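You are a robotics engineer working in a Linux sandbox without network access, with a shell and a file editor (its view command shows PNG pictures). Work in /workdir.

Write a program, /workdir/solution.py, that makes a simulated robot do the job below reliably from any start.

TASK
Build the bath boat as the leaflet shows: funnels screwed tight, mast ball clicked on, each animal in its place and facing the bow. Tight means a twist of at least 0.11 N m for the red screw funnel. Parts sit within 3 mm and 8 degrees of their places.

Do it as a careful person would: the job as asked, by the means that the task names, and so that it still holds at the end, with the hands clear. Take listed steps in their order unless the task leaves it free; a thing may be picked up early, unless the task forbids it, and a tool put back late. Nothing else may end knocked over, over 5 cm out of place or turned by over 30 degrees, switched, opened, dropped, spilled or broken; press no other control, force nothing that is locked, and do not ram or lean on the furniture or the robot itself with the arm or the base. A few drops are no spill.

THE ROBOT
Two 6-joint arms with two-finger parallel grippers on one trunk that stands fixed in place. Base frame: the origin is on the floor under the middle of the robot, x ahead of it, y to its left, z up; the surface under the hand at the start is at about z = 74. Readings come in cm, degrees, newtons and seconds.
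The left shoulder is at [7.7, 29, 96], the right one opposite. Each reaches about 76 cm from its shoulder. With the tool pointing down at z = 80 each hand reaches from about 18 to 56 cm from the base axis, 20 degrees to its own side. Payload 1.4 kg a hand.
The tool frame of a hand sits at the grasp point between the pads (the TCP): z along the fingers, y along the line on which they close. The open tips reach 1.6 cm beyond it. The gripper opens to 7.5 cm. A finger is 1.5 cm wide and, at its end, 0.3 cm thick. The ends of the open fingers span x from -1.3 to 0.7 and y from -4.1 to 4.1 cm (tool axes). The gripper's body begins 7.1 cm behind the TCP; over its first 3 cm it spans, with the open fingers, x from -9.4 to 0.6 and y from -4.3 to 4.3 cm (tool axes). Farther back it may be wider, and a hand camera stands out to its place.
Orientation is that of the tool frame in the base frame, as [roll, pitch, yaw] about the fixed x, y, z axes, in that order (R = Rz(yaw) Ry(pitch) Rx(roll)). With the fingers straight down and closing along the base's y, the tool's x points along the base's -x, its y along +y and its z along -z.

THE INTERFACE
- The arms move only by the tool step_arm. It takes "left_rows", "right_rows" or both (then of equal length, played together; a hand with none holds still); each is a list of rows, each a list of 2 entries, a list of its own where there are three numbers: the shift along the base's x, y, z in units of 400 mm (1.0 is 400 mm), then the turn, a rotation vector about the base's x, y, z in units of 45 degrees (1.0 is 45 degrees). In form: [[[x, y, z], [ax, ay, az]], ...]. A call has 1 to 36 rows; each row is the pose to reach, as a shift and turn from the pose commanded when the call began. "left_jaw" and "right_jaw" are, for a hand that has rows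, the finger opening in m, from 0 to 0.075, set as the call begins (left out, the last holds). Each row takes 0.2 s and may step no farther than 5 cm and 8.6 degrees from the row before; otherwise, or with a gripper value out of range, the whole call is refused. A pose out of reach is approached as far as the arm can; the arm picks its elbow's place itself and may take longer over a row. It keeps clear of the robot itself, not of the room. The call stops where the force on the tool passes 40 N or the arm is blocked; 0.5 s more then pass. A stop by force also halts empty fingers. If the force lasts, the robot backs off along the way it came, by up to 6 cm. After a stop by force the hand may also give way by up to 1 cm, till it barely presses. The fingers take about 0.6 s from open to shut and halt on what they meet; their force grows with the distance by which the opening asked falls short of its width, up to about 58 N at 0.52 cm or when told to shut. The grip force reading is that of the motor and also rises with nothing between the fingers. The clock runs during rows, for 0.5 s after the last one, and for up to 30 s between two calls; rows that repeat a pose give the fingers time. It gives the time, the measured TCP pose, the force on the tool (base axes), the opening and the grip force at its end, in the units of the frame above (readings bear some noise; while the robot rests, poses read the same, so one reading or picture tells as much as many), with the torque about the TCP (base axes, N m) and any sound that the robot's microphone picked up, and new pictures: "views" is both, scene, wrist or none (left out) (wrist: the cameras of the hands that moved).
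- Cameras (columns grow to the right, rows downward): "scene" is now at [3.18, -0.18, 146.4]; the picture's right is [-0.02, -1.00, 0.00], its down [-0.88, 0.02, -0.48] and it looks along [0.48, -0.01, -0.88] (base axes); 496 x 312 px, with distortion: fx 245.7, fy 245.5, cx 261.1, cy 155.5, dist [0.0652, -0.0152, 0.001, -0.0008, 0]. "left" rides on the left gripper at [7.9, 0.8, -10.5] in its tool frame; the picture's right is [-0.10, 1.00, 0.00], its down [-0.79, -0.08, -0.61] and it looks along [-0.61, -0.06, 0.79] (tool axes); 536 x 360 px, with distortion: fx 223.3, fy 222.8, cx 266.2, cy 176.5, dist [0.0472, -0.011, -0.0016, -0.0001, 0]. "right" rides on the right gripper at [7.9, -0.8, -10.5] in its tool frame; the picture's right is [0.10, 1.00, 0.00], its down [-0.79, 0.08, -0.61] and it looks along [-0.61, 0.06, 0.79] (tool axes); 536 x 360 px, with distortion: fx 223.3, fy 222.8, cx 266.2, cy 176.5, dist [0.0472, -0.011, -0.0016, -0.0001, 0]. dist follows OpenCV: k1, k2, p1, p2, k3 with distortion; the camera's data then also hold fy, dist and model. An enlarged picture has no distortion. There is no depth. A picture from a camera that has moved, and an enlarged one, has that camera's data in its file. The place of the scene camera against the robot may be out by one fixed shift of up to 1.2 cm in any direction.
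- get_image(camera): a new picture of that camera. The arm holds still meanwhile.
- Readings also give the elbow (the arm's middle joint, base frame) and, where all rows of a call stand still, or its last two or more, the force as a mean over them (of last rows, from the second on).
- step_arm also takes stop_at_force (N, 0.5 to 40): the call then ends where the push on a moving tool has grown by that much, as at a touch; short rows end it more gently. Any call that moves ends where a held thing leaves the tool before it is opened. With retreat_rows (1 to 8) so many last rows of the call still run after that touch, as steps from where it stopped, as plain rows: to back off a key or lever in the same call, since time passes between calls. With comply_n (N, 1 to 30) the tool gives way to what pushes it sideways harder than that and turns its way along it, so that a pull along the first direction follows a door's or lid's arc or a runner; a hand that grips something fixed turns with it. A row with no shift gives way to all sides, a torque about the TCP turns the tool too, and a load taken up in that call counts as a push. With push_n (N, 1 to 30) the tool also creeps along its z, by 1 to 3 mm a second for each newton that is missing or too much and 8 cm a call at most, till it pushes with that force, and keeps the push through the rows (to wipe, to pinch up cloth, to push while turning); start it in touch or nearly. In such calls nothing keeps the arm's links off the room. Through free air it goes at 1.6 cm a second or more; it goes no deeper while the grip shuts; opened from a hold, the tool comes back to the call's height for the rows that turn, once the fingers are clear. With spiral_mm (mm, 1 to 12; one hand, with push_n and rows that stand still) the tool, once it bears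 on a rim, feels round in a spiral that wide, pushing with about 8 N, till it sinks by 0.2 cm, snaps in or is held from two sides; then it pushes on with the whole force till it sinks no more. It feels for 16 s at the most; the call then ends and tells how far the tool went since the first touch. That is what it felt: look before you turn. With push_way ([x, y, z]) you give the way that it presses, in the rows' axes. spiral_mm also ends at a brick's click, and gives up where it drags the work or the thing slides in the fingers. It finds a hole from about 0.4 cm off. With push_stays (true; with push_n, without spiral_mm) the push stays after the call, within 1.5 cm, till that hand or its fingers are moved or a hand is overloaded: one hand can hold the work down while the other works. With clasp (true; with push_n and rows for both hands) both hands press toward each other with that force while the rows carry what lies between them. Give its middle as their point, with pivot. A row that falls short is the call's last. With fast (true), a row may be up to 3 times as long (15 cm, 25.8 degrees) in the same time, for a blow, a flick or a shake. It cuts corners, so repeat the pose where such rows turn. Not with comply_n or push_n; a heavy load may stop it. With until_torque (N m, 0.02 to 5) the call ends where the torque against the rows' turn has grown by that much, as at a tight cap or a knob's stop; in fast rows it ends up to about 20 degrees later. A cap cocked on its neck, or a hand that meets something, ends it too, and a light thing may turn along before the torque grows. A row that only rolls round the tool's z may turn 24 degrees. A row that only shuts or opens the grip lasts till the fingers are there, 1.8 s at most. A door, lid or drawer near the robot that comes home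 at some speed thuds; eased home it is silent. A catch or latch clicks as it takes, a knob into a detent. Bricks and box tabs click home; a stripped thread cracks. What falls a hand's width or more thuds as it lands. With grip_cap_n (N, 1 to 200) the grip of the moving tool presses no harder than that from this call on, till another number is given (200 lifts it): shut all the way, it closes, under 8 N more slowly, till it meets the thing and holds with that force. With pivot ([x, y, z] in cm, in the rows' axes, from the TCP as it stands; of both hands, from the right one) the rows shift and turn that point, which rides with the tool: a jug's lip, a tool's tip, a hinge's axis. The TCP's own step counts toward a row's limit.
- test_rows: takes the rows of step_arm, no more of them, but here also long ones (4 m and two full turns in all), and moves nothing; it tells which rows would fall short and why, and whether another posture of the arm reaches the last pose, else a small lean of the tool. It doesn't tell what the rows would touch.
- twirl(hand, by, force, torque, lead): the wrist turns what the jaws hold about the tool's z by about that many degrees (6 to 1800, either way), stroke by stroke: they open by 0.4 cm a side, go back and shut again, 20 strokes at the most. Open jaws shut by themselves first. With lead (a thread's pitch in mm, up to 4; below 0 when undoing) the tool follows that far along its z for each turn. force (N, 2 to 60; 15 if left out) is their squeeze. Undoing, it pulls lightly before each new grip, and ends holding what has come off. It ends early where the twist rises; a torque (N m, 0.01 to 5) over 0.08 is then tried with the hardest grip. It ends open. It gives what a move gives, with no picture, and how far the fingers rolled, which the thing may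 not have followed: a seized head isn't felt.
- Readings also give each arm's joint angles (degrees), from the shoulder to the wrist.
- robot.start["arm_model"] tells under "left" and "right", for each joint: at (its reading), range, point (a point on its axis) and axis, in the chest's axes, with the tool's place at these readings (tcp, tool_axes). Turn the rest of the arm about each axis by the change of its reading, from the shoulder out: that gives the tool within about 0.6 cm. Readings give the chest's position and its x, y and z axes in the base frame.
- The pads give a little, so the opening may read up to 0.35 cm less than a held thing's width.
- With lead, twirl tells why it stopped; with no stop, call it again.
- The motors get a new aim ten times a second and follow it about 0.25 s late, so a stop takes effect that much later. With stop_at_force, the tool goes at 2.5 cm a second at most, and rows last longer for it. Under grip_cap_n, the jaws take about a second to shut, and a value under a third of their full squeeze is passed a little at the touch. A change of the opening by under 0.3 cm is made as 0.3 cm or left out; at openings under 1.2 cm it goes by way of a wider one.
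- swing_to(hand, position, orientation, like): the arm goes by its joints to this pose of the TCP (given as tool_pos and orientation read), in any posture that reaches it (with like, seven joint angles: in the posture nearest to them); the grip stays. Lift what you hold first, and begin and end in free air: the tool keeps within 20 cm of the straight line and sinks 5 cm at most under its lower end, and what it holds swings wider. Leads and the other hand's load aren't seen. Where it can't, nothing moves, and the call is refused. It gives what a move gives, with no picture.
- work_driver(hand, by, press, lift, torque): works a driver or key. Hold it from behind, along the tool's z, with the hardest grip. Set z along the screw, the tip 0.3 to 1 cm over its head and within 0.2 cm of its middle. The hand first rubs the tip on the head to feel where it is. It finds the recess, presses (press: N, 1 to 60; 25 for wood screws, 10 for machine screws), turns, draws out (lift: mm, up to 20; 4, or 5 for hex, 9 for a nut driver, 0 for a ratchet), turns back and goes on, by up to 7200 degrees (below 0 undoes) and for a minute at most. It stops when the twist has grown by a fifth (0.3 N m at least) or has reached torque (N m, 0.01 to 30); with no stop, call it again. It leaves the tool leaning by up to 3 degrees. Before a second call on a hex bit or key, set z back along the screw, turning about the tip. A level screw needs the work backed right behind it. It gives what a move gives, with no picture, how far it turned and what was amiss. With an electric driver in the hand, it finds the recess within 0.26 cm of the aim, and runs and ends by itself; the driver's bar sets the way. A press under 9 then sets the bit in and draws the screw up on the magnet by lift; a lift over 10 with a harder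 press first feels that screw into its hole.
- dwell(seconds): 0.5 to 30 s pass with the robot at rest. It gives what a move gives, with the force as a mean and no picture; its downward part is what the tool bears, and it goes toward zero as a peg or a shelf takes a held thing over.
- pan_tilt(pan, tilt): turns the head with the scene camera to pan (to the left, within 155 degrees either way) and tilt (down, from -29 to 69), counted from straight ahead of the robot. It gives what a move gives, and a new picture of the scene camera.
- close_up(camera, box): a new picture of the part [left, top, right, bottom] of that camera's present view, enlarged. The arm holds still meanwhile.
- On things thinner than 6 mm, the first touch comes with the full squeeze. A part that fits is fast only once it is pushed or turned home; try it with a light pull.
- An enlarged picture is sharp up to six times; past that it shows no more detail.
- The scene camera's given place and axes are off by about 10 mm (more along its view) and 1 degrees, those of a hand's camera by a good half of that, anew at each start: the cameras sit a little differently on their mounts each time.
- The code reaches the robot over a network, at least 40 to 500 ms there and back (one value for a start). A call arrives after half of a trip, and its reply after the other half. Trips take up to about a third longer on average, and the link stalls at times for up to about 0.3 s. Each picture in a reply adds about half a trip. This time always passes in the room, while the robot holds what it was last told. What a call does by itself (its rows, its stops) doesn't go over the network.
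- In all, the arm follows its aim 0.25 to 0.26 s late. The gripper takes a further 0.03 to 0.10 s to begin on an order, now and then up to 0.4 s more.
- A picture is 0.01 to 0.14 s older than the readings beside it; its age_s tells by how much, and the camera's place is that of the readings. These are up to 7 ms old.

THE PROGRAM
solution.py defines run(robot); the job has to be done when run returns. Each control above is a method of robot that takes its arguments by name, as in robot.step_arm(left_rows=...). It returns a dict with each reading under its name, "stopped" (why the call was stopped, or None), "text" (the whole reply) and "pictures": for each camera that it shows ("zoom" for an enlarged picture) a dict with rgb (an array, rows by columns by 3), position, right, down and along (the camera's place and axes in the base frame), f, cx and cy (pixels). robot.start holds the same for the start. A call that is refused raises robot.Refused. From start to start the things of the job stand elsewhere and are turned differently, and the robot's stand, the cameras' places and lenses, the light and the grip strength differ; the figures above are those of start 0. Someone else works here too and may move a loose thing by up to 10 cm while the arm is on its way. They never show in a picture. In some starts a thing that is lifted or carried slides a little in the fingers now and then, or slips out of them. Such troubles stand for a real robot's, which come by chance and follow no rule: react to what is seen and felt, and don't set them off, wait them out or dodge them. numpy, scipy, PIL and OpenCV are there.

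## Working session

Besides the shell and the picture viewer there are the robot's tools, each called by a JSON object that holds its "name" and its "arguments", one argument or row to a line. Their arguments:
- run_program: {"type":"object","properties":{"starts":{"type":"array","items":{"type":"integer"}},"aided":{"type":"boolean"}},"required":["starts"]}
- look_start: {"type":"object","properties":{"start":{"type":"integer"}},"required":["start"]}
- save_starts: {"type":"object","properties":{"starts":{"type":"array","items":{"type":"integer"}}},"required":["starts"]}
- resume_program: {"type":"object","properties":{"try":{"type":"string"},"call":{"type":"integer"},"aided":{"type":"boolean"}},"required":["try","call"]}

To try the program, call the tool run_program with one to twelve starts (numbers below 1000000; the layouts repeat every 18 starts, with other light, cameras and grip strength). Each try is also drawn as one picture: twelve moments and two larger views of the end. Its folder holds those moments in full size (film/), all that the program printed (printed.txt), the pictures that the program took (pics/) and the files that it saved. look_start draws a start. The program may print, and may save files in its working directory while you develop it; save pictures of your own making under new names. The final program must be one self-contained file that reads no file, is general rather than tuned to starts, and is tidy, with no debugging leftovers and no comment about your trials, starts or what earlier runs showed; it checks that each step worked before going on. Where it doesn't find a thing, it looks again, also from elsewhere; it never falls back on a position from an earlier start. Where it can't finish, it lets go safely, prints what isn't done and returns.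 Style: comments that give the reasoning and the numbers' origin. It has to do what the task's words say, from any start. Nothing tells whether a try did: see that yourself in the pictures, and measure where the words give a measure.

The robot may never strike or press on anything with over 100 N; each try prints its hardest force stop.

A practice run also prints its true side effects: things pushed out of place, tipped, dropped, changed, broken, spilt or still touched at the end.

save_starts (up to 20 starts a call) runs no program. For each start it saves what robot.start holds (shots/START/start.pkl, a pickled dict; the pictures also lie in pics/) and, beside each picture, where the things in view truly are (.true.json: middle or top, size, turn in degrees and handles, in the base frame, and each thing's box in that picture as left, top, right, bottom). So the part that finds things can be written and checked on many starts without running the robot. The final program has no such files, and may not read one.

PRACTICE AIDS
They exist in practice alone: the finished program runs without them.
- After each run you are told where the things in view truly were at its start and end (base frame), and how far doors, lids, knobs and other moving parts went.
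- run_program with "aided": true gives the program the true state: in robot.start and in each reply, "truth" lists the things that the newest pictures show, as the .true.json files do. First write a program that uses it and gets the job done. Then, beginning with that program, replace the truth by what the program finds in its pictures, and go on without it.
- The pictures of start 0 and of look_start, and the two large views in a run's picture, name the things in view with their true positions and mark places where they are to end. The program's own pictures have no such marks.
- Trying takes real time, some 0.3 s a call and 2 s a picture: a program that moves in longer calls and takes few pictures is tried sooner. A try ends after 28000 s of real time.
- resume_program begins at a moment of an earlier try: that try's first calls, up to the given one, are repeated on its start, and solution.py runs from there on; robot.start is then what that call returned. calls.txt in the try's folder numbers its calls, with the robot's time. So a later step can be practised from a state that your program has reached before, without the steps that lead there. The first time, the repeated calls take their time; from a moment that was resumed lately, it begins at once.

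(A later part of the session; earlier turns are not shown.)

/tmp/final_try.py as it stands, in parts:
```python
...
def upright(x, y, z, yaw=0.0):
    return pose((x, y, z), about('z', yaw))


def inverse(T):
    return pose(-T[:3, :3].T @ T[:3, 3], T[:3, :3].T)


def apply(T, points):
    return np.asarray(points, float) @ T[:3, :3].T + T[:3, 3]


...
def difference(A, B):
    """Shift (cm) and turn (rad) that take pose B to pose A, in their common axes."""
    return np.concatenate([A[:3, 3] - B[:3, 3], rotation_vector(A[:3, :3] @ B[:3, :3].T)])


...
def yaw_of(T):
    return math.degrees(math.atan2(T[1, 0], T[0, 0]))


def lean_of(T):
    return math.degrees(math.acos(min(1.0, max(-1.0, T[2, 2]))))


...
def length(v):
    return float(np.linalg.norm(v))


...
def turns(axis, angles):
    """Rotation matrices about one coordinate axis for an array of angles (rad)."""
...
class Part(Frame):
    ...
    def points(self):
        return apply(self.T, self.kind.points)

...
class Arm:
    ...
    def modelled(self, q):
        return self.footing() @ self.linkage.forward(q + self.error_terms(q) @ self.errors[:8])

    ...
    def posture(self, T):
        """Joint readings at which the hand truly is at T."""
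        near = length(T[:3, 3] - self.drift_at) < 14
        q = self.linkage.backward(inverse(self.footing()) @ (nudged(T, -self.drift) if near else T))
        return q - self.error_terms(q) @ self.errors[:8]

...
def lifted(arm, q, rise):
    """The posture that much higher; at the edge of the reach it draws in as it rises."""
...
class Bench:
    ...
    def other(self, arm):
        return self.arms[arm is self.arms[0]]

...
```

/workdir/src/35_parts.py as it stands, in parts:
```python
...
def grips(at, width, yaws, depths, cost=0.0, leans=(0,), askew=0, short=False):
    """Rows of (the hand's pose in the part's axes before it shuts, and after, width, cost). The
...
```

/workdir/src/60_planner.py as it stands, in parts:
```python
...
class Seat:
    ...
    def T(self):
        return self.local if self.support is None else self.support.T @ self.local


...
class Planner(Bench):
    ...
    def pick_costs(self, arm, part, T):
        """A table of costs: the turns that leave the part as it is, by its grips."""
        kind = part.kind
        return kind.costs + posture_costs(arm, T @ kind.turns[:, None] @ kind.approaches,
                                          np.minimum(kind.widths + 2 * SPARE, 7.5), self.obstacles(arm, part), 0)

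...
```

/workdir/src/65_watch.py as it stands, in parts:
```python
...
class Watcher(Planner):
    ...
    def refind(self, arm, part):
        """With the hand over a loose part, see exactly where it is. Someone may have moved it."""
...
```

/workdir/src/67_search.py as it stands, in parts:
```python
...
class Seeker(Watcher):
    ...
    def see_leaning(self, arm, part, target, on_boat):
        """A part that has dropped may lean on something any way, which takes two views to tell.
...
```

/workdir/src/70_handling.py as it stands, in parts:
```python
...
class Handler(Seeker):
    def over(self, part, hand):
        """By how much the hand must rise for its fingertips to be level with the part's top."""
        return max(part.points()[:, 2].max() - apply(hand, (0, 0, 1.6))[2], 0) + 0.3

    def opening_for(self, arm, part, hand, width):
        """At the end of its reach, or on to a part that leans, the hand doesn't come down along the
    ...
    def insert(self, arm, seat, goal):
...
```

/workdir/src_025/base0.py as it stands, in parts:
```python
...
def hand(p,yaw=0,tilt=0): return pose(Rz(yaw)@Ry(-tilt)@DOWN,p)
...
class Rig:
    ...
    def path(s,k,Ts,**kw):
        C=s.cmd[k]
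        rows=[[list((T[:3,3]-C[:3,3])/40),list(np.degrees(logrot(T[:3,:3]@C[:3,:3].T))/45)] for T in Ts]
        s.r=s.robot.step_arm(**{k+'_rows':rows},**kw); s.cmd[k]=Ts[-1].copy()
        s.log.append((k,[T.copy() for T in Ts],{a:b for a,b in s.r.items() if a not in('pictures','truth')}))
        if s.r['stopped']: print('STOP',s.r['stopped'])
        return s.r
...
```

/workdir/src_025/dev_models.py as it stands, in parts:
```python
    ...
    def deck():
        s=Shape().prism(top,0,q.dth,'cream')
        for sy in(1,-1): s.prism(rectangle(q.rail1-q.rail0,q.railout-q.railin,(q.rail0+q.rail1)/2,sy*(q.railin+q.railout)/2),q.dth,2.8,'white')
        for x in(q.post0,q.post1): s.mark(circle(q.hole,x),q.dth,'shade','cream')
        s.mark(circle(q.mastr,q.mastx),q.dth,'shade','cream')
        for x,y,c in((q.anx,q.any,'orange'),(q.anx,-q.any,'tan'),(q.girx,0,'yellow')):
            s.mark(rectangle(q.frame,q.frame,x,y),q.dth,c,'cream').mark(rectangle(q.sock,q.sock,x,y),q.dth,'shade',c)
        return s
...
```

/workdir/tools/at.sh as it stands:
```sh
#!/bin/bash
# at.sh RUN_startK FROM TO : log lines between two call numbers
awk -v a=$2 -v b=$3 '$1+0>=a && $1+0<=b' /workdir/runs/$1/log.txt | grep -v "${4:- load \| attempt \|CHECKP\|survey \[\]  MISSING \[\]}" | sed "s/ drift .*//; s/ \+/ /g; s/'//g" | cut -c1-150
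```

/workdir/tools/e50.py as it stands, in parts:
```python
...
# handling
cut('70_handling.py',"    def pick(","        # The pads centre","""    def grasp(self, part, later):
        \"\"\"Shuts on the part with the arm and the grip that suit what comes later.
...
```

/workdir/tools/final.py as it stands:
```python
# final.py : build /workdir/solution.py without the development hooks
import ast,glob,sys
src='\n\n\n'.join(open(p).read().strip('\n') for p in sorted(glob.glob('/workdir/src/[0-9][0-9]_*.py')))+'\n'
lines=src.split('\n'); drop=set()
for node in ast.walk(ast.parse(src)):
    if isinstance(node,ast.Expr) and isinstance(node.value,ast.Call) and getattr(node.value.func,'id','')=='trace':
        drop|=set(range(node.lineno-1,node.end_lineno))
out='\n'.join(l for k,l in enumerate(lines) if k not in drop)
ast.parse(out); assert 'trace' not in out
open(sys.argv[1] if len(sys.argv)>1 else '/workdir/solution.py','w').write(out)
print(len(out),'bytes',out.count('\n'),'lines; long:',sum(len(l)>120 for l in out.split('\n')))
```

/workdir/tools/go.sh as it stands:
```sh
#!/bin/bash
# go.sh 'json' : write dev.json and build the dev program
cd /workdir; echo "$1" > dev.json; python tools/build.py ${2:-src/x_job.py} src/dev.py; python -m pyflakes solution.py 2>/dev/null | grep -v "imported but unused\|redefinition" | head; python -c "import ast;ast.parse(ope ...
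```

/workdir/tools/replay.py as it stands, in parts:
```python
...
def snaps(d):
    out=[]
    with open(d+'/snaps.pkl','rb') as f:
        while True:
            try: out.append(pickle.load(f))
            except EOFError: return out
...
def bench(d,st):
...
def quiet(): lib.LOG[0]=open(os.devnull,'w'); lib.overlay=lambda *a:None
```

```bash
cd /workdir && tools/at.sh 043_start243 255 392 | cut -c1-220 | head -70; cd tools; cat > t71.py <<'E'
from replay import *
d='/workdir/runs/043_start243'
print([(st['what'],st['n']) for st in snaps(d)])
E
timeout 100 python t71.py; cat ../src/65_watch.py | sed -n 1,140p
```

```text
 255 384 try ballast 4 [0.04 0.06 0.92] 0.09 -0.06 entry 0.80 aside [-0.07 -0.11] [-0.04 -0.01]
 259 384 measure ballast [0.03 0.08 0.93] 0.33 0.01 [0.90, 0.78]
 260 388 try ballast 5 [ 0.07 -0.01 0.79] 0.29 -0.16 entry 0.80 aside [-0.09 -0.13] [ 0.04 -0.03]
 264 388 measure ballast [0.09 0. 0.8 ] 0.49 -0.19 [0.89, 0.76]
 265 391 try ballast 6 [-0.04 -0.06 0.17] 0.28 0.17 entry 0.80 aside [-0.11 -0.14] [-0.02 0.06]
 269 391 measure ballast [-0.07 0.01 0.12] 0.27 0.17 [0.86, 0.69]
 269 391 down ballast [-0.07 0.01 0.12] 0.27 0.17
 275 396 locate ballast [1.43 0.03 0.48] y-0.5 l0.4 0.85 hull 0.71 [ 34.06 -16.47 74. ] y-91.2 l0.0
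 275 396 confirm ballast [-0.07 0.03 0.03] 0.41 -0.45 0.85
 276 405 ===== 4 deck
 282 414 refind deck 0.89 [-0.03 -0.01 -0. ] [-0. 0. -0.] 0.01
 285 420 come down deck [0.08 0.04 0.07]
 286 422 grip deck right 0.16 tilt 0.01 miss [0.06 0.07 0.07] width 0.45 0.46 [ 26. 64. 41. 79. -0. -51.]
 291 427 STOPPED stopped in row 9 (right hand): the held thing left the tool; the commanded pose is now the measured one
 291 427 TROUBLE the right arm stopped short (stopped in row 9 (right hand): the held thing left the tool; the commanded pose is now the measured one)
 296 437 survey [] MISSING [deck]
 296 437 survey [] MISSING [deck]
 297 437 lost deck [ 43.11 -14.02 88.23] y-97.1 l0.5 [array([ 45.37, -12.37, 74. ])]
 300 446 inspect deck [ 45.37 -12.37 74. ] 0.29 [ 43.45 -13.69 74. ] y-90.5 l0.0
 300 446 observer right -5.67 [ -4. 30. 67. 77. -31. -75.]
 306 454 inspect2 deck 0.36 [ 43.63 -13.59 74.7 ] y-90.2 l8.6 [-0.01 -0.15 0.99]
 306 454 inspect2 deck 0.13 [ 44.46 -12.64 71.08] y-154.6 l87.1 [0.98 0.19 0.05]
 306 454 inspect2 deck 0.10 [44.66 -9.65 70.78] y161.9 l80.5 [ 0.96 -0.24 0.17]
 306 454 inspect2 deck 0.21 [ 44.14 -13.19 74.09] y73.7 l164.2 [ 0.2 -0.18 -0.96]
 306 454 inspect2 deck 0.35 [ 43.89 -11.69 76.25] y95.1 l158.9 [ 0.33 -0.15 -0.93]
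 306 454 inspect2 deck 0.71 [ 44.29 -12.57 77.7 ] y-90.1 l164.6 [-0.01 0.27 -0.96]
 306 454 inspect2 deck 0.31 [ 44.54 -10.49 75.23] y82.4 l174.3 [ 0.06 -0.08 -1. ]
 306 454 inspect2 deck 0.46 [ 43.38 -14. 75.07] y-93.7 l160.2 [-0.21 0.26 -0.94]
 306 454 inspect2 deck 0.53 [ 44.74 -10.35 73.53] y-91.8 l160.4 [ 0.02 -0.33 -0.94]
 306 454 inspect2 deck 0.60 [ 44.46 -11.14 74.44] y-92.1 l168.1 [ 0.03 -0.2 -0.98]
 306 454 inspect2 deck 0.58 [ 44.5 -11.12 74.28] y-92.3 l167.2 [ 0.04 -0.22 -0.97]
 307 454 TROUBLE the deck is out of reach
 311 471 survey [] MISSING [deck]
 311 471 survey [] MISSING [deck]
 312 471 lost deck [ 44.29 -12.57 77.7 ] y-90.1 l164.6 [array([ 45.44, -12.34, 74. ])]
 315 479 inspect deck [ 45.44 -12.34 74. ] 0.24 [ 44.47 -13.51 74. ] y-90.2 l0.0
 315 479 observer left -4.67 [-17. 46. 62. 29. 53. 36.]
 321 487 inspect2 deck 0.29 [ 44.02 -13.19 75.4 ] y-90.5 l18.7 [-0.01 -0.32 0.95]
 321 487 inspect2 deck 0.17 [ 44.17 -13.54 77.33] y101.5 l133.9 [ 0.18 -0.7 -0.69]
 321 487 inspect2 deck 0.67 [ 44.8 -12.39 78.74] y-92.3 l152.5 [-0.04 0.46 -0.89]
 321 487 inspect2 deck 0.25 [ 43.91 -12.57 77.9 ] y97.4 l150.2 [ 0.1 -0.49 -0.87]
 321 487 inspect2 deck 0.23 [ 43.06 -13.11 76.87] y105.5 l139.2 [ 0.09 -0.65 -0.76]
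 321 487 inspect2 deck 0.21 [ 43.92 -12.46 77.56] y97.0 l142.5 [ 0.11 -0.6 -0.79]
 321 487 inspect2 deck 0.23 [ 44.12 -13.17 77.64] y97.0 l142.3 [ 0.1 -0.6 -0.79]
 321 487 inspect2 deck 0.59 [ 44.78 -13.05 78.73] y-92.2 l156.8 [-0.07 0.39 -0.92]
 321 487 inspect2 deck 0.67 [ 44.81 -12.43 78.72] y-92.3 l152.4 [-0.04 0.46 -0.89]
 321 487 inspect2 deck 0.66 [ 44.75 -12.77 78.54] y-92.0 l151.8 [-0.05 0.47 -0.88]
 321 487 inspect2 deck 0.67 [ 44.8 -12.41 78.73] y-92.3 l152.4 [-0.04 0.46 -0.89]
 322 487 TROUBLE the deck is out of reach
 326 503 survey [] MISSING [deck]
 326 503 survey [] MISSING [deck]
 327 503 lost deck [ 44.81 -12.43 78.72] y-92.3 l152.4 [array([ 45.42, -12.38, 74. ])]
 330 512 inspect deck [ 45.42 -12.38 74. ] 0.24 [ 43.67 -14.05 74. ] y-90.7 l0.0
 330 512 observer right -5.78 [-12. 28. 87. 53. -49. -71.]
 336 521 inspect2 deck 0.38 [ 43.77 -13.97 74.75] y-90.1 l6.4 [-0.01 -0.11 0.99]
 336 521 inspect2 deck 0.25 [ 43.1 -13.23 75.17] y-84.0 l122.2 [-0.13 -0.84 -0.53]
 336 521 inspect2 deck 0.41 [ 43.59 -11.47 76.33] y-86.5 l168.5 [-0.08 -0.18 -0.98]
 336 521 inspect2 deck 0.35 [ 44.13 -11.86 76.16] y96.0 l160.3 [ 0.33 -0.08 -0.94]
 336 521 inspect2 deck 0.32 [ 44.26 -12.52 76.47] y96.3 l158.4 [ 0.33 -0.16 -0.93]
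 336 521 inspect2 deck 0.31 [ 44.25 -10.93 75.85] y81.7 l177.1 [ 0.05 -0.01 -1. ]
 336 521 inspect2 deck 0.39 [ 43.59 -11.2 76.02] y87.5 l168.2 [ 0.17 0.11 -0.98]
 336 521 inspect2 deck 0.39 [ 43.59 -11.17 76.02] y87.5 l168.1 [ 0.17 0.11 -0.98]
 336 521 inspect2 deck 0.54 [ 44.95 -13.08 77.88] y-90.9 l154.1 [ 0.01 0.44 -0.9 ]
 336 521 inspect2 deck 0.63 [ 44.23 -12.87 77.75] y-90.4 l168.0 [-0.01 0.21 -0.98]
 336 521 inspect2 deck 0.60 [ 44.18 -11.94 77.66] y-90.4 l169.6 [-0. 0.18 -0.98]
 337 521 TROUBLE the deck is out of reach
 341 538 survey [] MISSING [deck]
 341 538 survey [] MISSING [deck]
 342 538 lost deck [ 44.23 -12.87 77.75] y-90.4 l168.0 [array([ 45.39, -12.41, 74. ])]
 345 547 inspect deck [ 45.39 -12.41 74. ] 0.29 [ 44.11 -13.08 74. ] y-90.3 l0.0
[('refind', 120), ('check_load', 126), ('refind', 132), ('check_load', 139), ('check_load', 143), ('confirm', 149), ('check_load', 152), ('check_load', 156), ('confirm', 162), ('check_table', 164), ('refind', 170), ('check_load', 176), ('check_boat', 178), ('measure', 183), ('measure', 188), ('measure', 193), ('confirm', 200), ('locate', 200), ('check_table', 205), ('refind', 212), ('check_load', 218), ('check_boat', 220), ('measure', 225), ('measure', 230), ('measure', 235), ('measure', 240), ('measure', 245), ('measure', 250), ('measure', 255), ('measure', 260), ('measure', 265), ('confirm', 271), ('locate', 271), ('check_table', 276), ('refind', 281), ('check_load', 287), ('check_boat', 289), ('check_table', 306), ('check_table', 321), ('check_table', 336), ('check_table', 351), ('check_table', 398), ('check_table', 414), ('check_table', 429), ('check_table', 475), ('refind', 481)]
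# --------------------------------------------------------------------------
# Measuring while working: the hand, what it holds and the boat against each other
# --------------------------------------------------------------------------

def grip_doubt(part, shift, turn):
    """Doubt of a held part's pose in the hand's axes: it turns about the pads. No camera can
    tell how the ball is turned, so that is taken to stay as it was picked up."""
    return about_point(spread(shift, 0.05 if part.name == 'ball' else turn), part.local[:3, 3] - (0, 0, 1))


def spun(wheel, angles):
    """The wheel's pose after each of these turns about its axle."""
    return [wheel @ pose(AXLE, about('y', angle)) @ pose(-AXLE) for angle in angles]


def misfit(part, seat):
    """How far the part is from its seat: the shift of its entering point in the seat's axes,
    its lean and its turn."""
    T = inverse(seat.T) @ part.T
    turn = 0.0 if part.kind.symmetry == ROUND else wrapped(yaw_of(T), part.kind.symmetry)
    return apply(T, seat.point) - seat.point, lean_of(T), turn


def seated(part, seat):
    """Within the task's 3 mm and 8 degrees, less what the cameras may be out. Once a part is
    down, its seat leaves it 2 mm of play at most, so sideways a rough check will do."""
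    shift, lean, turn = misfit(part, seat)
    return abs(shift[2]) < 0.22 and length(shift[:2]) < 0.35 and lean < 6 and abs(turn) < 6


class Watcher(Planner):
    def make_way(self, arm):
        if self.other(arm).held is None:
            self.park(self.other(arm))

    def boat_points(self, target):
        """Points of the boat near the target, and the target itself."""
        points = np.vstack([target] + [part.points() for part in self.parts if part.done])
        return points[np.linalg.norm(points - target, axis=1) < (6 if self.deck.done else 12)]

    def post_observer(self, arm, part, target, postures):
        """One camera is unsure of distances and of a part's lean. So the free hand looks on
        from the side, clear of all the postures that the working arm is going to take."""
        other = self.other(arm)
        if other.held is None:
            columns = np.vstack([self.columns(other), arm_columns(arm, postures)])
            _, q = self.viewpoint(other, target, (15, 45), [part.points(), self.boat_points(target)], columns,
                                  unit(target - arm.camera.T[:3, 3]))
            trace('observer', other, _, q if q is None else np.degrees(q).round())
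            if q is not None:
                self.go(other, q)
                other.stroke(other.modelled(q))
                self.observer = other

    def lookers(self, arm):
        return [arm] + [self.observer] * (self.observer is not None)

    def hand_doubts(self, arm, slack=1):
        return {looker.hand: self.hand_doubt(looker, slack) for looker in self.lookers(arm)}

    def look(self, arm, points):
        """The whole picture and an enlargement of the points, from this hand and from its observer."""
        return [picture for looker in self.lookers(arm) for picture in (looker.eye.whole(), looker.eye.zoom(points, 1))]

    def fit(self, doubts, pictures, things, reaches):
        fit = Fit(doubts, [(pictures, things, self.scenery())], reaches, 160)
        for arm in self.arms:
            arm.keep_drift()
        return fit

    def check_table(self):
        """Someone else works here too: are the loose parts that the head sees still in their places?"""
        blockers = [arm_spheres(arm, arm.q[None], arm.opening, arm.held) for arm in self.arms]
        middles = np.vstack([middles[0] for middles, _ in blockers]
                            + [np.linspace(*arm.linkage.joints(arm.q)[:2], 6) for arm in self.arms])
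        radii = np.concatenate([radii for _, radii in blockers] + [[6] * 12]) + 1.5
        eye = self.head.frame.T[:3, 3]
        loose = [part for part in self.parts if part.known and part.parent is None and not part.done and np.all(
            np.linalg.norm(np.cross(middles - eye, unit(part.T[:3, 3] - eye)), axis=1) > radii + part.kind.girth)]
        for side in (1, -1):
            parts = [part for part in loose if side * part.T[1, 3] >= 0]
            picture = self.head.zoom(np.vstack([part.points() for part in parts]), 3) if parts else None
            for part in parts:
                share = colour_share(picture, part, self.scenery())
                trace('share', part, share, part.share)
                if share < 0.4 * part.share:
                    part.known = False
                part.share = share
        if not all(part.known for part in loose):
            raise Trouble('something has been moved')

    def check_boat(self):
        """The same for the boat, before a hand carries something over it."""
        top = self.deck if self.deck.done else self.hull
        fit = self.fit({self.hull: on_table(0.3, 1)}, [self.head.zoom(top.points(), 2)], [top], (0.6, 0.3))
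        support, count = fit.support(top)
        trace('boat', support, count, fit)
        fit.undo()
        if support < 0.45 and count > 60:
            self.boat_moved = True
            raise Trouble('the boat has been moved')

    def refind(self, arm, part):
        """With the hand over a loose part, see exactly where it is. Someone may have moved it."""
        others, expected = self.scenery(), part.local
        if part.parent is None:
            picture = arm.eye.zoom(part.points(), 2)
            doubts = {arm.hand: self.hand_doubt(arm, 1.5) + spread((0, 0, 0.15))}
            merit = recognise(picture, part, others, 1.8, 12 if part.kind.radius > 10 else 180, doubts)
            if merit < 0.6 and part.kind.rests:   # it may lie otherwise than it seemed from afar
                ground = pose((*apply(expected, part.kind.middle)[:2], apply(expected, part.kind.points)[:, 2].min()))
                merit = recognise(picture, part, others, 2.5, 180, doubts,
                                  [part.local, ground] + [ground @ rest for rest in part.kind.rests])
            if part.name.endswith('body') and standing(part.T):
                square_up(picture, part, others)
            arm.keep_drift()
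        else:
            merit = self.locate(arm, part, spread(0.2, 3))
        trace('refind', part, merit, difference(part.local, expected), lean_of(part.T))
        # Shifted along its length, the deck still shows half of its edges in their places. A part
        # that the search has found at the same place again is just hard to see from here.
        again = sum(length(part.T[:2, 3] - place) < 1.5 for place in part.kind.doubted)
        if merit < (0.6 if part is self.deck and not part.done else 0.35) * 0.8 ** min(again, 2):
            part.local = expected
            if part.done:
                self.boat_moved = True
            else:
                part.doubt()
            raise Trouble(f"the {part.name} isn't where it was")

    def see_load(self, arm, pictures, slack):
        """Follow the held part in the fingers. If it no longer fits, it may have slid, swung or
        turned. slack scales the doubt of the observer's pose."""
        part, start = arm.held, arm.held.local
        observer = {looker.hand: self.hand_doubt(looker, slack) for looker in self.lookers(arm)[1:]}

        def attempt(guess, doubt, reaches):
            part.local = guess
            fit = Fit({part: doubt, **observer}, [(pictures, [part], self.scenery())], reaches, 160)
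            result = *fit.support(part), part.local, doubt
```

```bash
cd /workdir/tools; cat > t71.py <<'E'
from replay import *
import time
d='/workdir/runs/043_start243'
lib.overlay=lambda *a:None
for st in snaps(d):
    if st['what']=='check_table' and st['n'] in (306,321,336,351,398):
        B,args,kw=bench(d,st)
        if B.observer is None: print('no observer', st['n']); continue
        arm=B.other(B.observer); deck=B.deck; deck.known=False
        B.robot.n=st['n']-4
        B.post_observer=lambda *a:None
        deck.local=upright(43.5,-13.7,74,-90.5)
        t0=time.time()
        s=B.see_leaning(arm,deck,np.array([44,-12.8,76]),False)
        print('RESULT',st['n'],s,deck.T[:3,3].round(2),round(yaw_of(deck.T),1),round(lean_of(deck.T),1),round(time.time()-t0,1))
E
timeout 400 python t71.py | cut -c1-160 | grep -v inspect2
```

```text
RESULT 306 0.3614279366019849 [ 43.63 -13.91  75.11] -90.4 8.2 4.0
RESULT 321 0.8115473214723326 [ 43.91 -12.83  76.76] -91.0 26.5 4.3
RESULT 336 0.7990908140871564 [ 43.82 -12.96  76.69] -90.4 26.7 4.2
RESULT 351 0.8044589605225788 [ 43.91 -12.94  76.75] -90.4 26.3 4.2
RESULT 398 0.7762059245865021 [ 43.93 -12.8   76.57] -90.5 26.9 4.2
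```

```bash
cd /workdir; tools/at.sh 043_start243 469 520 | grep -v inspect2 | cut -c1-220 | head -30; cd tools; cat > t72.py <<'E'
from replay import *
quiet()
d='/workdir/runs/043_start243'
for st in snaps(d):
    if st['what']=='refind' and st['n']==481:
        B,args,kw=bench(d,st); arm,p=args
        B.refind(arm,p)
        print(p.T[:3,3],yaw_of(p.T),lean_of(p.T))
        costs=B.pick_costs(arm,p,p.T); hands=p.T@p.kind.turns[:,None]@p.kind.approaches
        dist=np.array([[length(difference(h,arm.hand.T)[3:]) for h in row] for row in hands]); t,k=np.unravel_index((dist+0.001*np.minimum(costs,50)).argmin(),dist.shape)
        goal=hands[t,k]; print(goal.round(2), costs[t,k], B.over(p,goal))
        print('opening',B.opening_for(arm,p,goal,p.kind.widths[k]), p.kind.widths[k])
        q=arm.posture(goal)
        for r in (0.6,2,B.over(p,goal)+.5):
            u=lifted(arm,q,r); print(r,(inverse(goal)@arm.modelled(u))[:3,3].round(2))
E
timeout 200 python t72.py
```

```text
 469 830 inspect deck [44.2 -8.63 74. ] 0.20 [ 45.03 -11.97 74. ] y-93.8 l0.0
 469 830 observer left -5.76 [-20. 41. 66. 67. 45. 78.]
 482 864 refind deck 0.81 [-0.23 -0.06 0.01] [-0.2 -0.5 -0.2] 25.94
 485 870 come down deck [-0.52 -0.37 -1.13]
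 486 872 come down deck [-0.48 -0.29 -1.11]
 486 872 TROUBLE the fingers dont get round the deck
 486 872 FAILED the fingers dont get round the deck
 487 877 end, real 848 s
[ 43.68 -12.82  76.59] -90.85244145514812 25.93824170267814
[[  0.18   0.9   -0.4   40.07]
 [  0.92  -0.01   0.39 -11.28]
 [  0.34  -0.44  -0.83  81.93]
 [  0.     0.     0.     1.  ]] 1.173215401012413 0.3
opening 2.5497797232125103 0.45
0.6 [ 0.24 -0.28 -0.56]
2 [ 0.72 -0.91 -1.72]
0.8 [ 0.31 -0.37 -0.72]
```

```bash
cd /workdir; grep -n "deck" src/35_parts.py | head; grep -n "def points" -A6 src/*.py | head -30; grep -n "def grips" -A16 src/35_parts.py; cd tools; cat >> t72.py <<'E'
        print('top',p.points()[:,2].max(), 'hand now',arm.hand.T.round(2), 'tip',apply(goal,(0,0,1.6)), 'grip',p.kind.grips[k].round(2), p.kind.approaches[k].round(2),t,k)
E
timeout 200 python t72.py | tail -18
```

```text
107:def deck_kind():
114:    return Kind(deck_shape(), blocks, 360, holds, FULL_SQUEEZE)
143:        'deck': deck_kind(),
src/42_eyes.py:41:    def points(self):
src/42_eyes.py-42-        return apply(self.T, self.kind.points)
src/42_eyes.py-43-
src/42_eyes.py-44-    def doubt(self):
src/42_eyes.py-45-        """It is to be looked for anew, with less trust in what is seen here from afar."""
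src/42_eyes.py-46-        self.attach(None)
src/42_eyes.py-47-        self.known = False
17:def grips(at, width, yaws, depths, cost=0.0, leans=(0,), askew=0, short=False):
18-    """Rows of (the hand's pose in the part's axes before it shuts, and after, width, cost). The
19-    point at lies between the pads, depth (cm) from the fingertips; deeper grips hold better.
20-    At yaw 0 the fingers close along the part's y; a lean turns the hand about the part's x.
21-    A part with flat sides may be taken askew by some degrees: it squares up. A round one at the
22-    very end of the arm's reach may be taken short of its middle, as far as friction holds it."""
23-    rows = []
24-    for yaw, tilt, depth, lean, skew in itertools.product(yaws, TILTS, depths, leans, {0, askew, -askew}):
25-        hand = pose(R=about('x', lean)) @ hand_pose((0, 0, 0), yaw, tilt) @ pose((0.1, 0, depth - 1.6))
26-        slant = math.radians(abs(skew))
27-        rows.append((upright(*at, skew) @ hand, pose(at) @ hand, width / math.cos(slant) + 1.5 * math.tan(slant),
28-                     cost + (lean / 35) ** 2 + 0.6 * (max(depths) - depth) + 8 * slant))
29-        if short and 45 <= tilt <= 58 and depth == min(depths):
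30-            for share, extra in ((0.27, 5), (0.55, 9)):   # of the radius
31-                back = shifted(pose(at) @ hand, about('z', yaw)[:, 0] * -share * width / 2)
32-                rows.append((back, back, width, cost + extra))
33-    return rows
[[  0.18   0.9   -0.4   40.07]
 [  0.92  -0.01   0.39 -11.28]
 [  0.34  -0.44  -0.83  81.93]
 [  0.     0.     0.     1.  ]] 1.173215401012413 0.3
opening 2.5497797232125103 0.45
0.6 [ 0.24 -0.28 -0.56]
2 [ 0.72 -0.91 -1.72]
0.8 [ 0.31 -0.37 -0.72]
top 80.55073981147632 hand now [[  0.17   0.9   -0.41  40.29]
 [  0.92  -0.     0.38 -11.32]
 [  0.34  -0.44  -0.83  84.45]
 [  0.     0.     0.     1.  ]] tip [ 39.43 -10.67  80.6 ] grip [[-0.93  0.   -0.37 -1.52]
 [ 0.    1.    0.   -5.6 ]
 [ 0.37  0.   -0.93  3.21]
 [ 0.    0.    0.    1.  ]] [[-0.93  0.   -0.37 -1.52]
 [ 0.    1.    0.   -5.6 ]
 [ 0.37  0.   -0.93  3.21]
 [ 0.    0.    0.    1.  ]] 0 17
```

```bash
cd /workdir; sed -n 36,116p src/35_parts.py; grep -n "def deck_shape" -A28 src/25_shapes.py
```

```text
def cylinder(radius, bottom, top, x=0.0, y=0.0):
    return x, y, bottom, top, radius, radius, radius


def lying(shape, R):
    """The pose in which the shape, so turned, lies on the ground round the origin."""
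    points = shape.vertices @ R.T
    return pose(-np.append(points.mean(0)[:2], points[:, 2].min()), R)


def fallen_poses(shape, symmetry):
    """The ways in which a part may lie: its centre of gravity is lower there than in all poses
    nearby. That centre is only guessed, so two heights are tried."""
    points = np.unique(shape.vertices.round(2), axis=0)
    corners = shape.vertices[shape.triangles]
    volumes = np.linalg.det(corners)
    centre = volumes @ corners.sum(1) / (4 * volumes.sum())
    rolls = [0] if symmetry == ROUND else range(0, symmetry, 5)
    options = np.array([about('y', tip) @ about('z', roll) for tip in range(0, 181, 3) for roll in rolls])
    ups, found = options[:, 2], []
    bottoms = (ups @ points.T).min(1)
    for shift in (-0.2, 0.2):
        heights = ups @ (centre + (0, 0, shift)) - bottoms
        for k in np.argsort(heights):
            if (ups[k, 2] < 0.8 and all(ups[k] @ T[2, :3] < 0.9 for T in found)
                    and heights[k] <= heights[ups @ ups[k] > 0.985].min() + 1e-3):
                found.append(lying(shape, options[k]))
    return found


class Kind:
    """blocks: upright boxes (x, y, bottom, top, half length, half width, corner radius) that
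    enclose the part. symmetry: the smallest turn about z that leaves it as it is. holds: its
    grips. squeeze: N, ample for a few grams. topples: it may come to lie on its side."""

    def __init__(self, shape, blocks, symmetry, holds, squeeze=25, topples=False):
        self.squeeze, self.rests = squeeze, fallen_poses(shape, symmetry) if topples else []
        self.shape, self.blocks, self.symmetry = shape, np.array(blocks, np.float32), symmetry
        self.approaches, self.grips, self.widths, self.costs = [np.array(column) for column in zip(*holds)]
        self.doubted = []   # places where one seemed to be but couldn't be taken
        self.turns = np.array([upright(0, 0, 0, yaw) for yaw in range(0, 360, symmetry)])
        low, high = shape.vertices.min(0), shape.vertices.max(0)
        self.middle, self.height = (low + high) / 2, high[2]
        self.radius = np.linalg.norm(shape.vertices - self.middle, axis=1).max()
        # What a first search goes by: its colours, the height of its bulk and its half width.
        self.paints = [paint for paint in np.unique(shape.face_paint) if paint != PAINT['black']
                       and (paint != PAINT['white'] or np.all(shape.face_paint == paint))]
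        self.grey = all(length(PAINT_FEATURES[paint, 1:]) < 0.1 for paint in self.paints)
        self.bulk = 0.7 if self.height > 4 * (high - low)[1] else min(self.height / 2, 2.5)
        self.girth = (high - low)[:2].min() / 2
        # Points along its edges and across a wide underside stand for it where distances are checked.
        points = np.linspace(*shape.vertices[shape.edges.T], 13).reshape(-1, 3)
        cells = np.round(points / (0.7 + self.radius / 12)).astype(int)
        self.points = np.vstack([points[np.unique(cells, axis=0, return_index=True)[1]]] + [
            (x + u, y + v, bottom) for x, y, bottom, _, long, wide, _ in blocks
            for u in np.arange(2.3 - long, long - 1.5, 2.3) for v in np.arange(2.3 - wide, wide - 1.5, 2.3)])


def hull_kind():
    """Taken by one of its posts, or by its bow if those are too far away."""
    blocks = [(-3, 0, 0, 0.4, 11, 5, 0), (-13.8, 0, 0, 4.5, 0.25, 6, 0), (10.3, 0, 0, 4.5, 3.5, 3.9, 3.2)]
    blocks += [cylinder(0.5, 0, 12.3, x) for x in POSTS]
    for side in (1, -1):
        blocks += [(-5.5, 5.5 * side, 0, 4.5, 8.5, 0.55, 0), (5.2, 5 * side, 0, 4.5, 2.4, 0.8, 0),
                   (-16.25, 3.3 * side, 1.6, 4.5, 2.25, 0.6, 0)]
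    holds = (grips((POSTS[1], 0, 9), 1.0, ALL_YAWS, (1.8,))
             + grips((POSTS[0], 0, 9), 1.0, (75, 90, 105, 255, 270, 285), (1.8,), cost=3)
             + grips((12.3, 0, 3.9), 3.2, (0, 180), (0.6,), cost=8))
    return Kind(hull_shape(), blocks, 360, holds, FULL_SQUEEZE)


def deck_kind():
    """Too wide for the gripper, so it is taken by either rail, abreast of its centre of gravity."""
    blocks = [(-5.5, 0, 0, 1.46, 8.5, 6, 0), (4, 0, 0, 1.46, 8, 5.7, 4.5), (11, 0, 0, 1.46, 3, 2.6, 2.4)]
    holds = []
    for y in (5.6, -5.6):
        blocks.append((-5.5, y, 1.46, 2.8, 8, 0.23, 0))
        holds += grips((-1.8, y, 2.25), 0.45, (0, 180), (0.6,))
    return Kind(deck_shape(), blocks, 360, holds, FULL_SQUEEZE)


46:def deck_shape():
47-    top = DECK_TOP
48-    s = Shape().prism(GUNWALE, 0, top, 'cream').mark(circle(1.46, MAST_X), top, 'shade', 'cream')
49-    for side in (1, -1):
50-        s.prism(rectangle(15.95, 0.46, -5.50, side * 5.61), top, 2.8, 'white')
51-    for x in POSTS:
52-        s.mark(circle(0.57, x), top, 'shade', 'cream')
53-    frame, socket = 3.07, 1.90
54-    for animal, place in SOCKETS.items():
55-        s.mark(rectangle(frame, frame, *place), top + 0.01, FUR[animal], 'cream', filled=True)
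56-        s.mark(rectangle(socket, socket, *place), top + 0.02, 'shade', FUR[animal], filled=True)
57-    return s
58-
59-
60-def cabin_shape():
61-    long, wide = 8.77, 5.17
62-    s = Shape().prism(rectangle(long, wide, radius=0.54), 0, 4, 'white')
63-    for x in (-2.7, 2.7):
64-        s.mark(circle(0.57, x), 4, 'shade', 'white')
65-    for yaw in (0, 90, 180, 270):
66-        T = upright(0, 0, 2.33, yaw) @ pose(R=FORWARD)
67-        wall = (wide if yaw % 180 else long) / 2
68-        for y in np.array([-1, 0, 1] if yaw % 180 else [0]) * 2.60:
69-            s.mark(circle(0.86, 0, y, 24), wall + 0.04, 'yellow', 'white', T)
70-            s.mark(circle(0.58, 0, y, 24), wall + 0.08, 'navy', 'yellow', T)
71-    return s
72-
73-
74-def roof_shape():
```

```bash
cd /workdir && python - <<'E'
import sys; sys.path.insert(0,'/workdir/tools'); from ed import *
sub('70_handling.py','''        return max(part.points()[:, 2].max() - apply(hand, (0, 0, 1.6))[2], 0) + 0.3''','''        return max(apply(part.T, part.kind.shape.vertices)[:, 2].max() - apply(hand, (0, 0, 1.6))[2], 0) + 0.3''')
E
grep -n "def over" -A3 src/70_handling.py; grep -n "self.over(" src/*.py | cut -c1-170; tools/go.sh '{}'; cd tools; cat > t73.py <<'E'
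from replay import *
quiet()
d='/workdir/runs/043_start243'
B,_,_=bench(d,snaps(d)[0])
for p in B.parts: print(p.name, round(p.kind.points[:,2].max(),2), round(p.kind.shape.vertices[:,2].max(),2))
E
timeout 200 python t73.py; timeout 200 python t72.py | grep -i "opening"
```

```text
19:    def over(self, part, hand):
20-        """By how much the hand must rise for its fingertips to be level with the part's top."""
21-        return max(apply(part.T, part.kind.shape.vertices)[:, 2].max() - apply(hand, (0, 0, 1.6))[2], 0) + 0.3
22-
src/70_handling.py:27:        way = (arm.linkage.forward(lifted(arm, q, self.over(part, hand) + 0.5)) - arm.linkage.forward(q))[:3, 3]
src/70_handling.py:43:            self.go(arm, lifted(arm, arm.posture(planned), min(self.over(part, planned), 7) + 2.5))
src/70_handling.py:74:        arm.stroke(arm.modelled(lifted(arm, q, self.over(part, goal) + 0.5)))
src/70_handling.py:91:        arm.slide(arm.modelled(lifted(arm, arm.target, min(self.over(part, arm.hand.T), 7) + 1.5)))
hull 11.97 12.3
deck 1.42 2.8
wheel 4.23 4.23
ballast 1.5 1.6
cabin 4.0 4.0
roof 1.0 1.0
funnel 3.6 3.6
mast 12.4 12.7
buoy 1.2 1.2
pennant 3.0 3.0
ball 1.88 1.96
fox body 4.6 4.7
fox head 3.38 3.38
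lion body 4.6 4.7
lion head 3.57 3.57
giraffe body 6.8 6.9
giraffe head 3.21 3.5
funnel 3.6 3.6
buoy 1.2 1.2
opening 3.540960912325912 0.45
```

```bash
cd /workdir && cp -r src backup/src_044 && python tools/final.py && python tools/lint.py solution.py; md5sum solution.py; wc solution.py; grep -n "trace\|open(\|pickle\|start [0-9]\|trial\|earlier run" solution.py | head; cp solution.py backup/solution_044.py
```

```text
167056 bytes 3207 lines; long: 0
attrs never read []
consts []
f3a255a9fee7f9c4a96def422adf37c6  solution.py
  3207  20565 167056 solution.py
```

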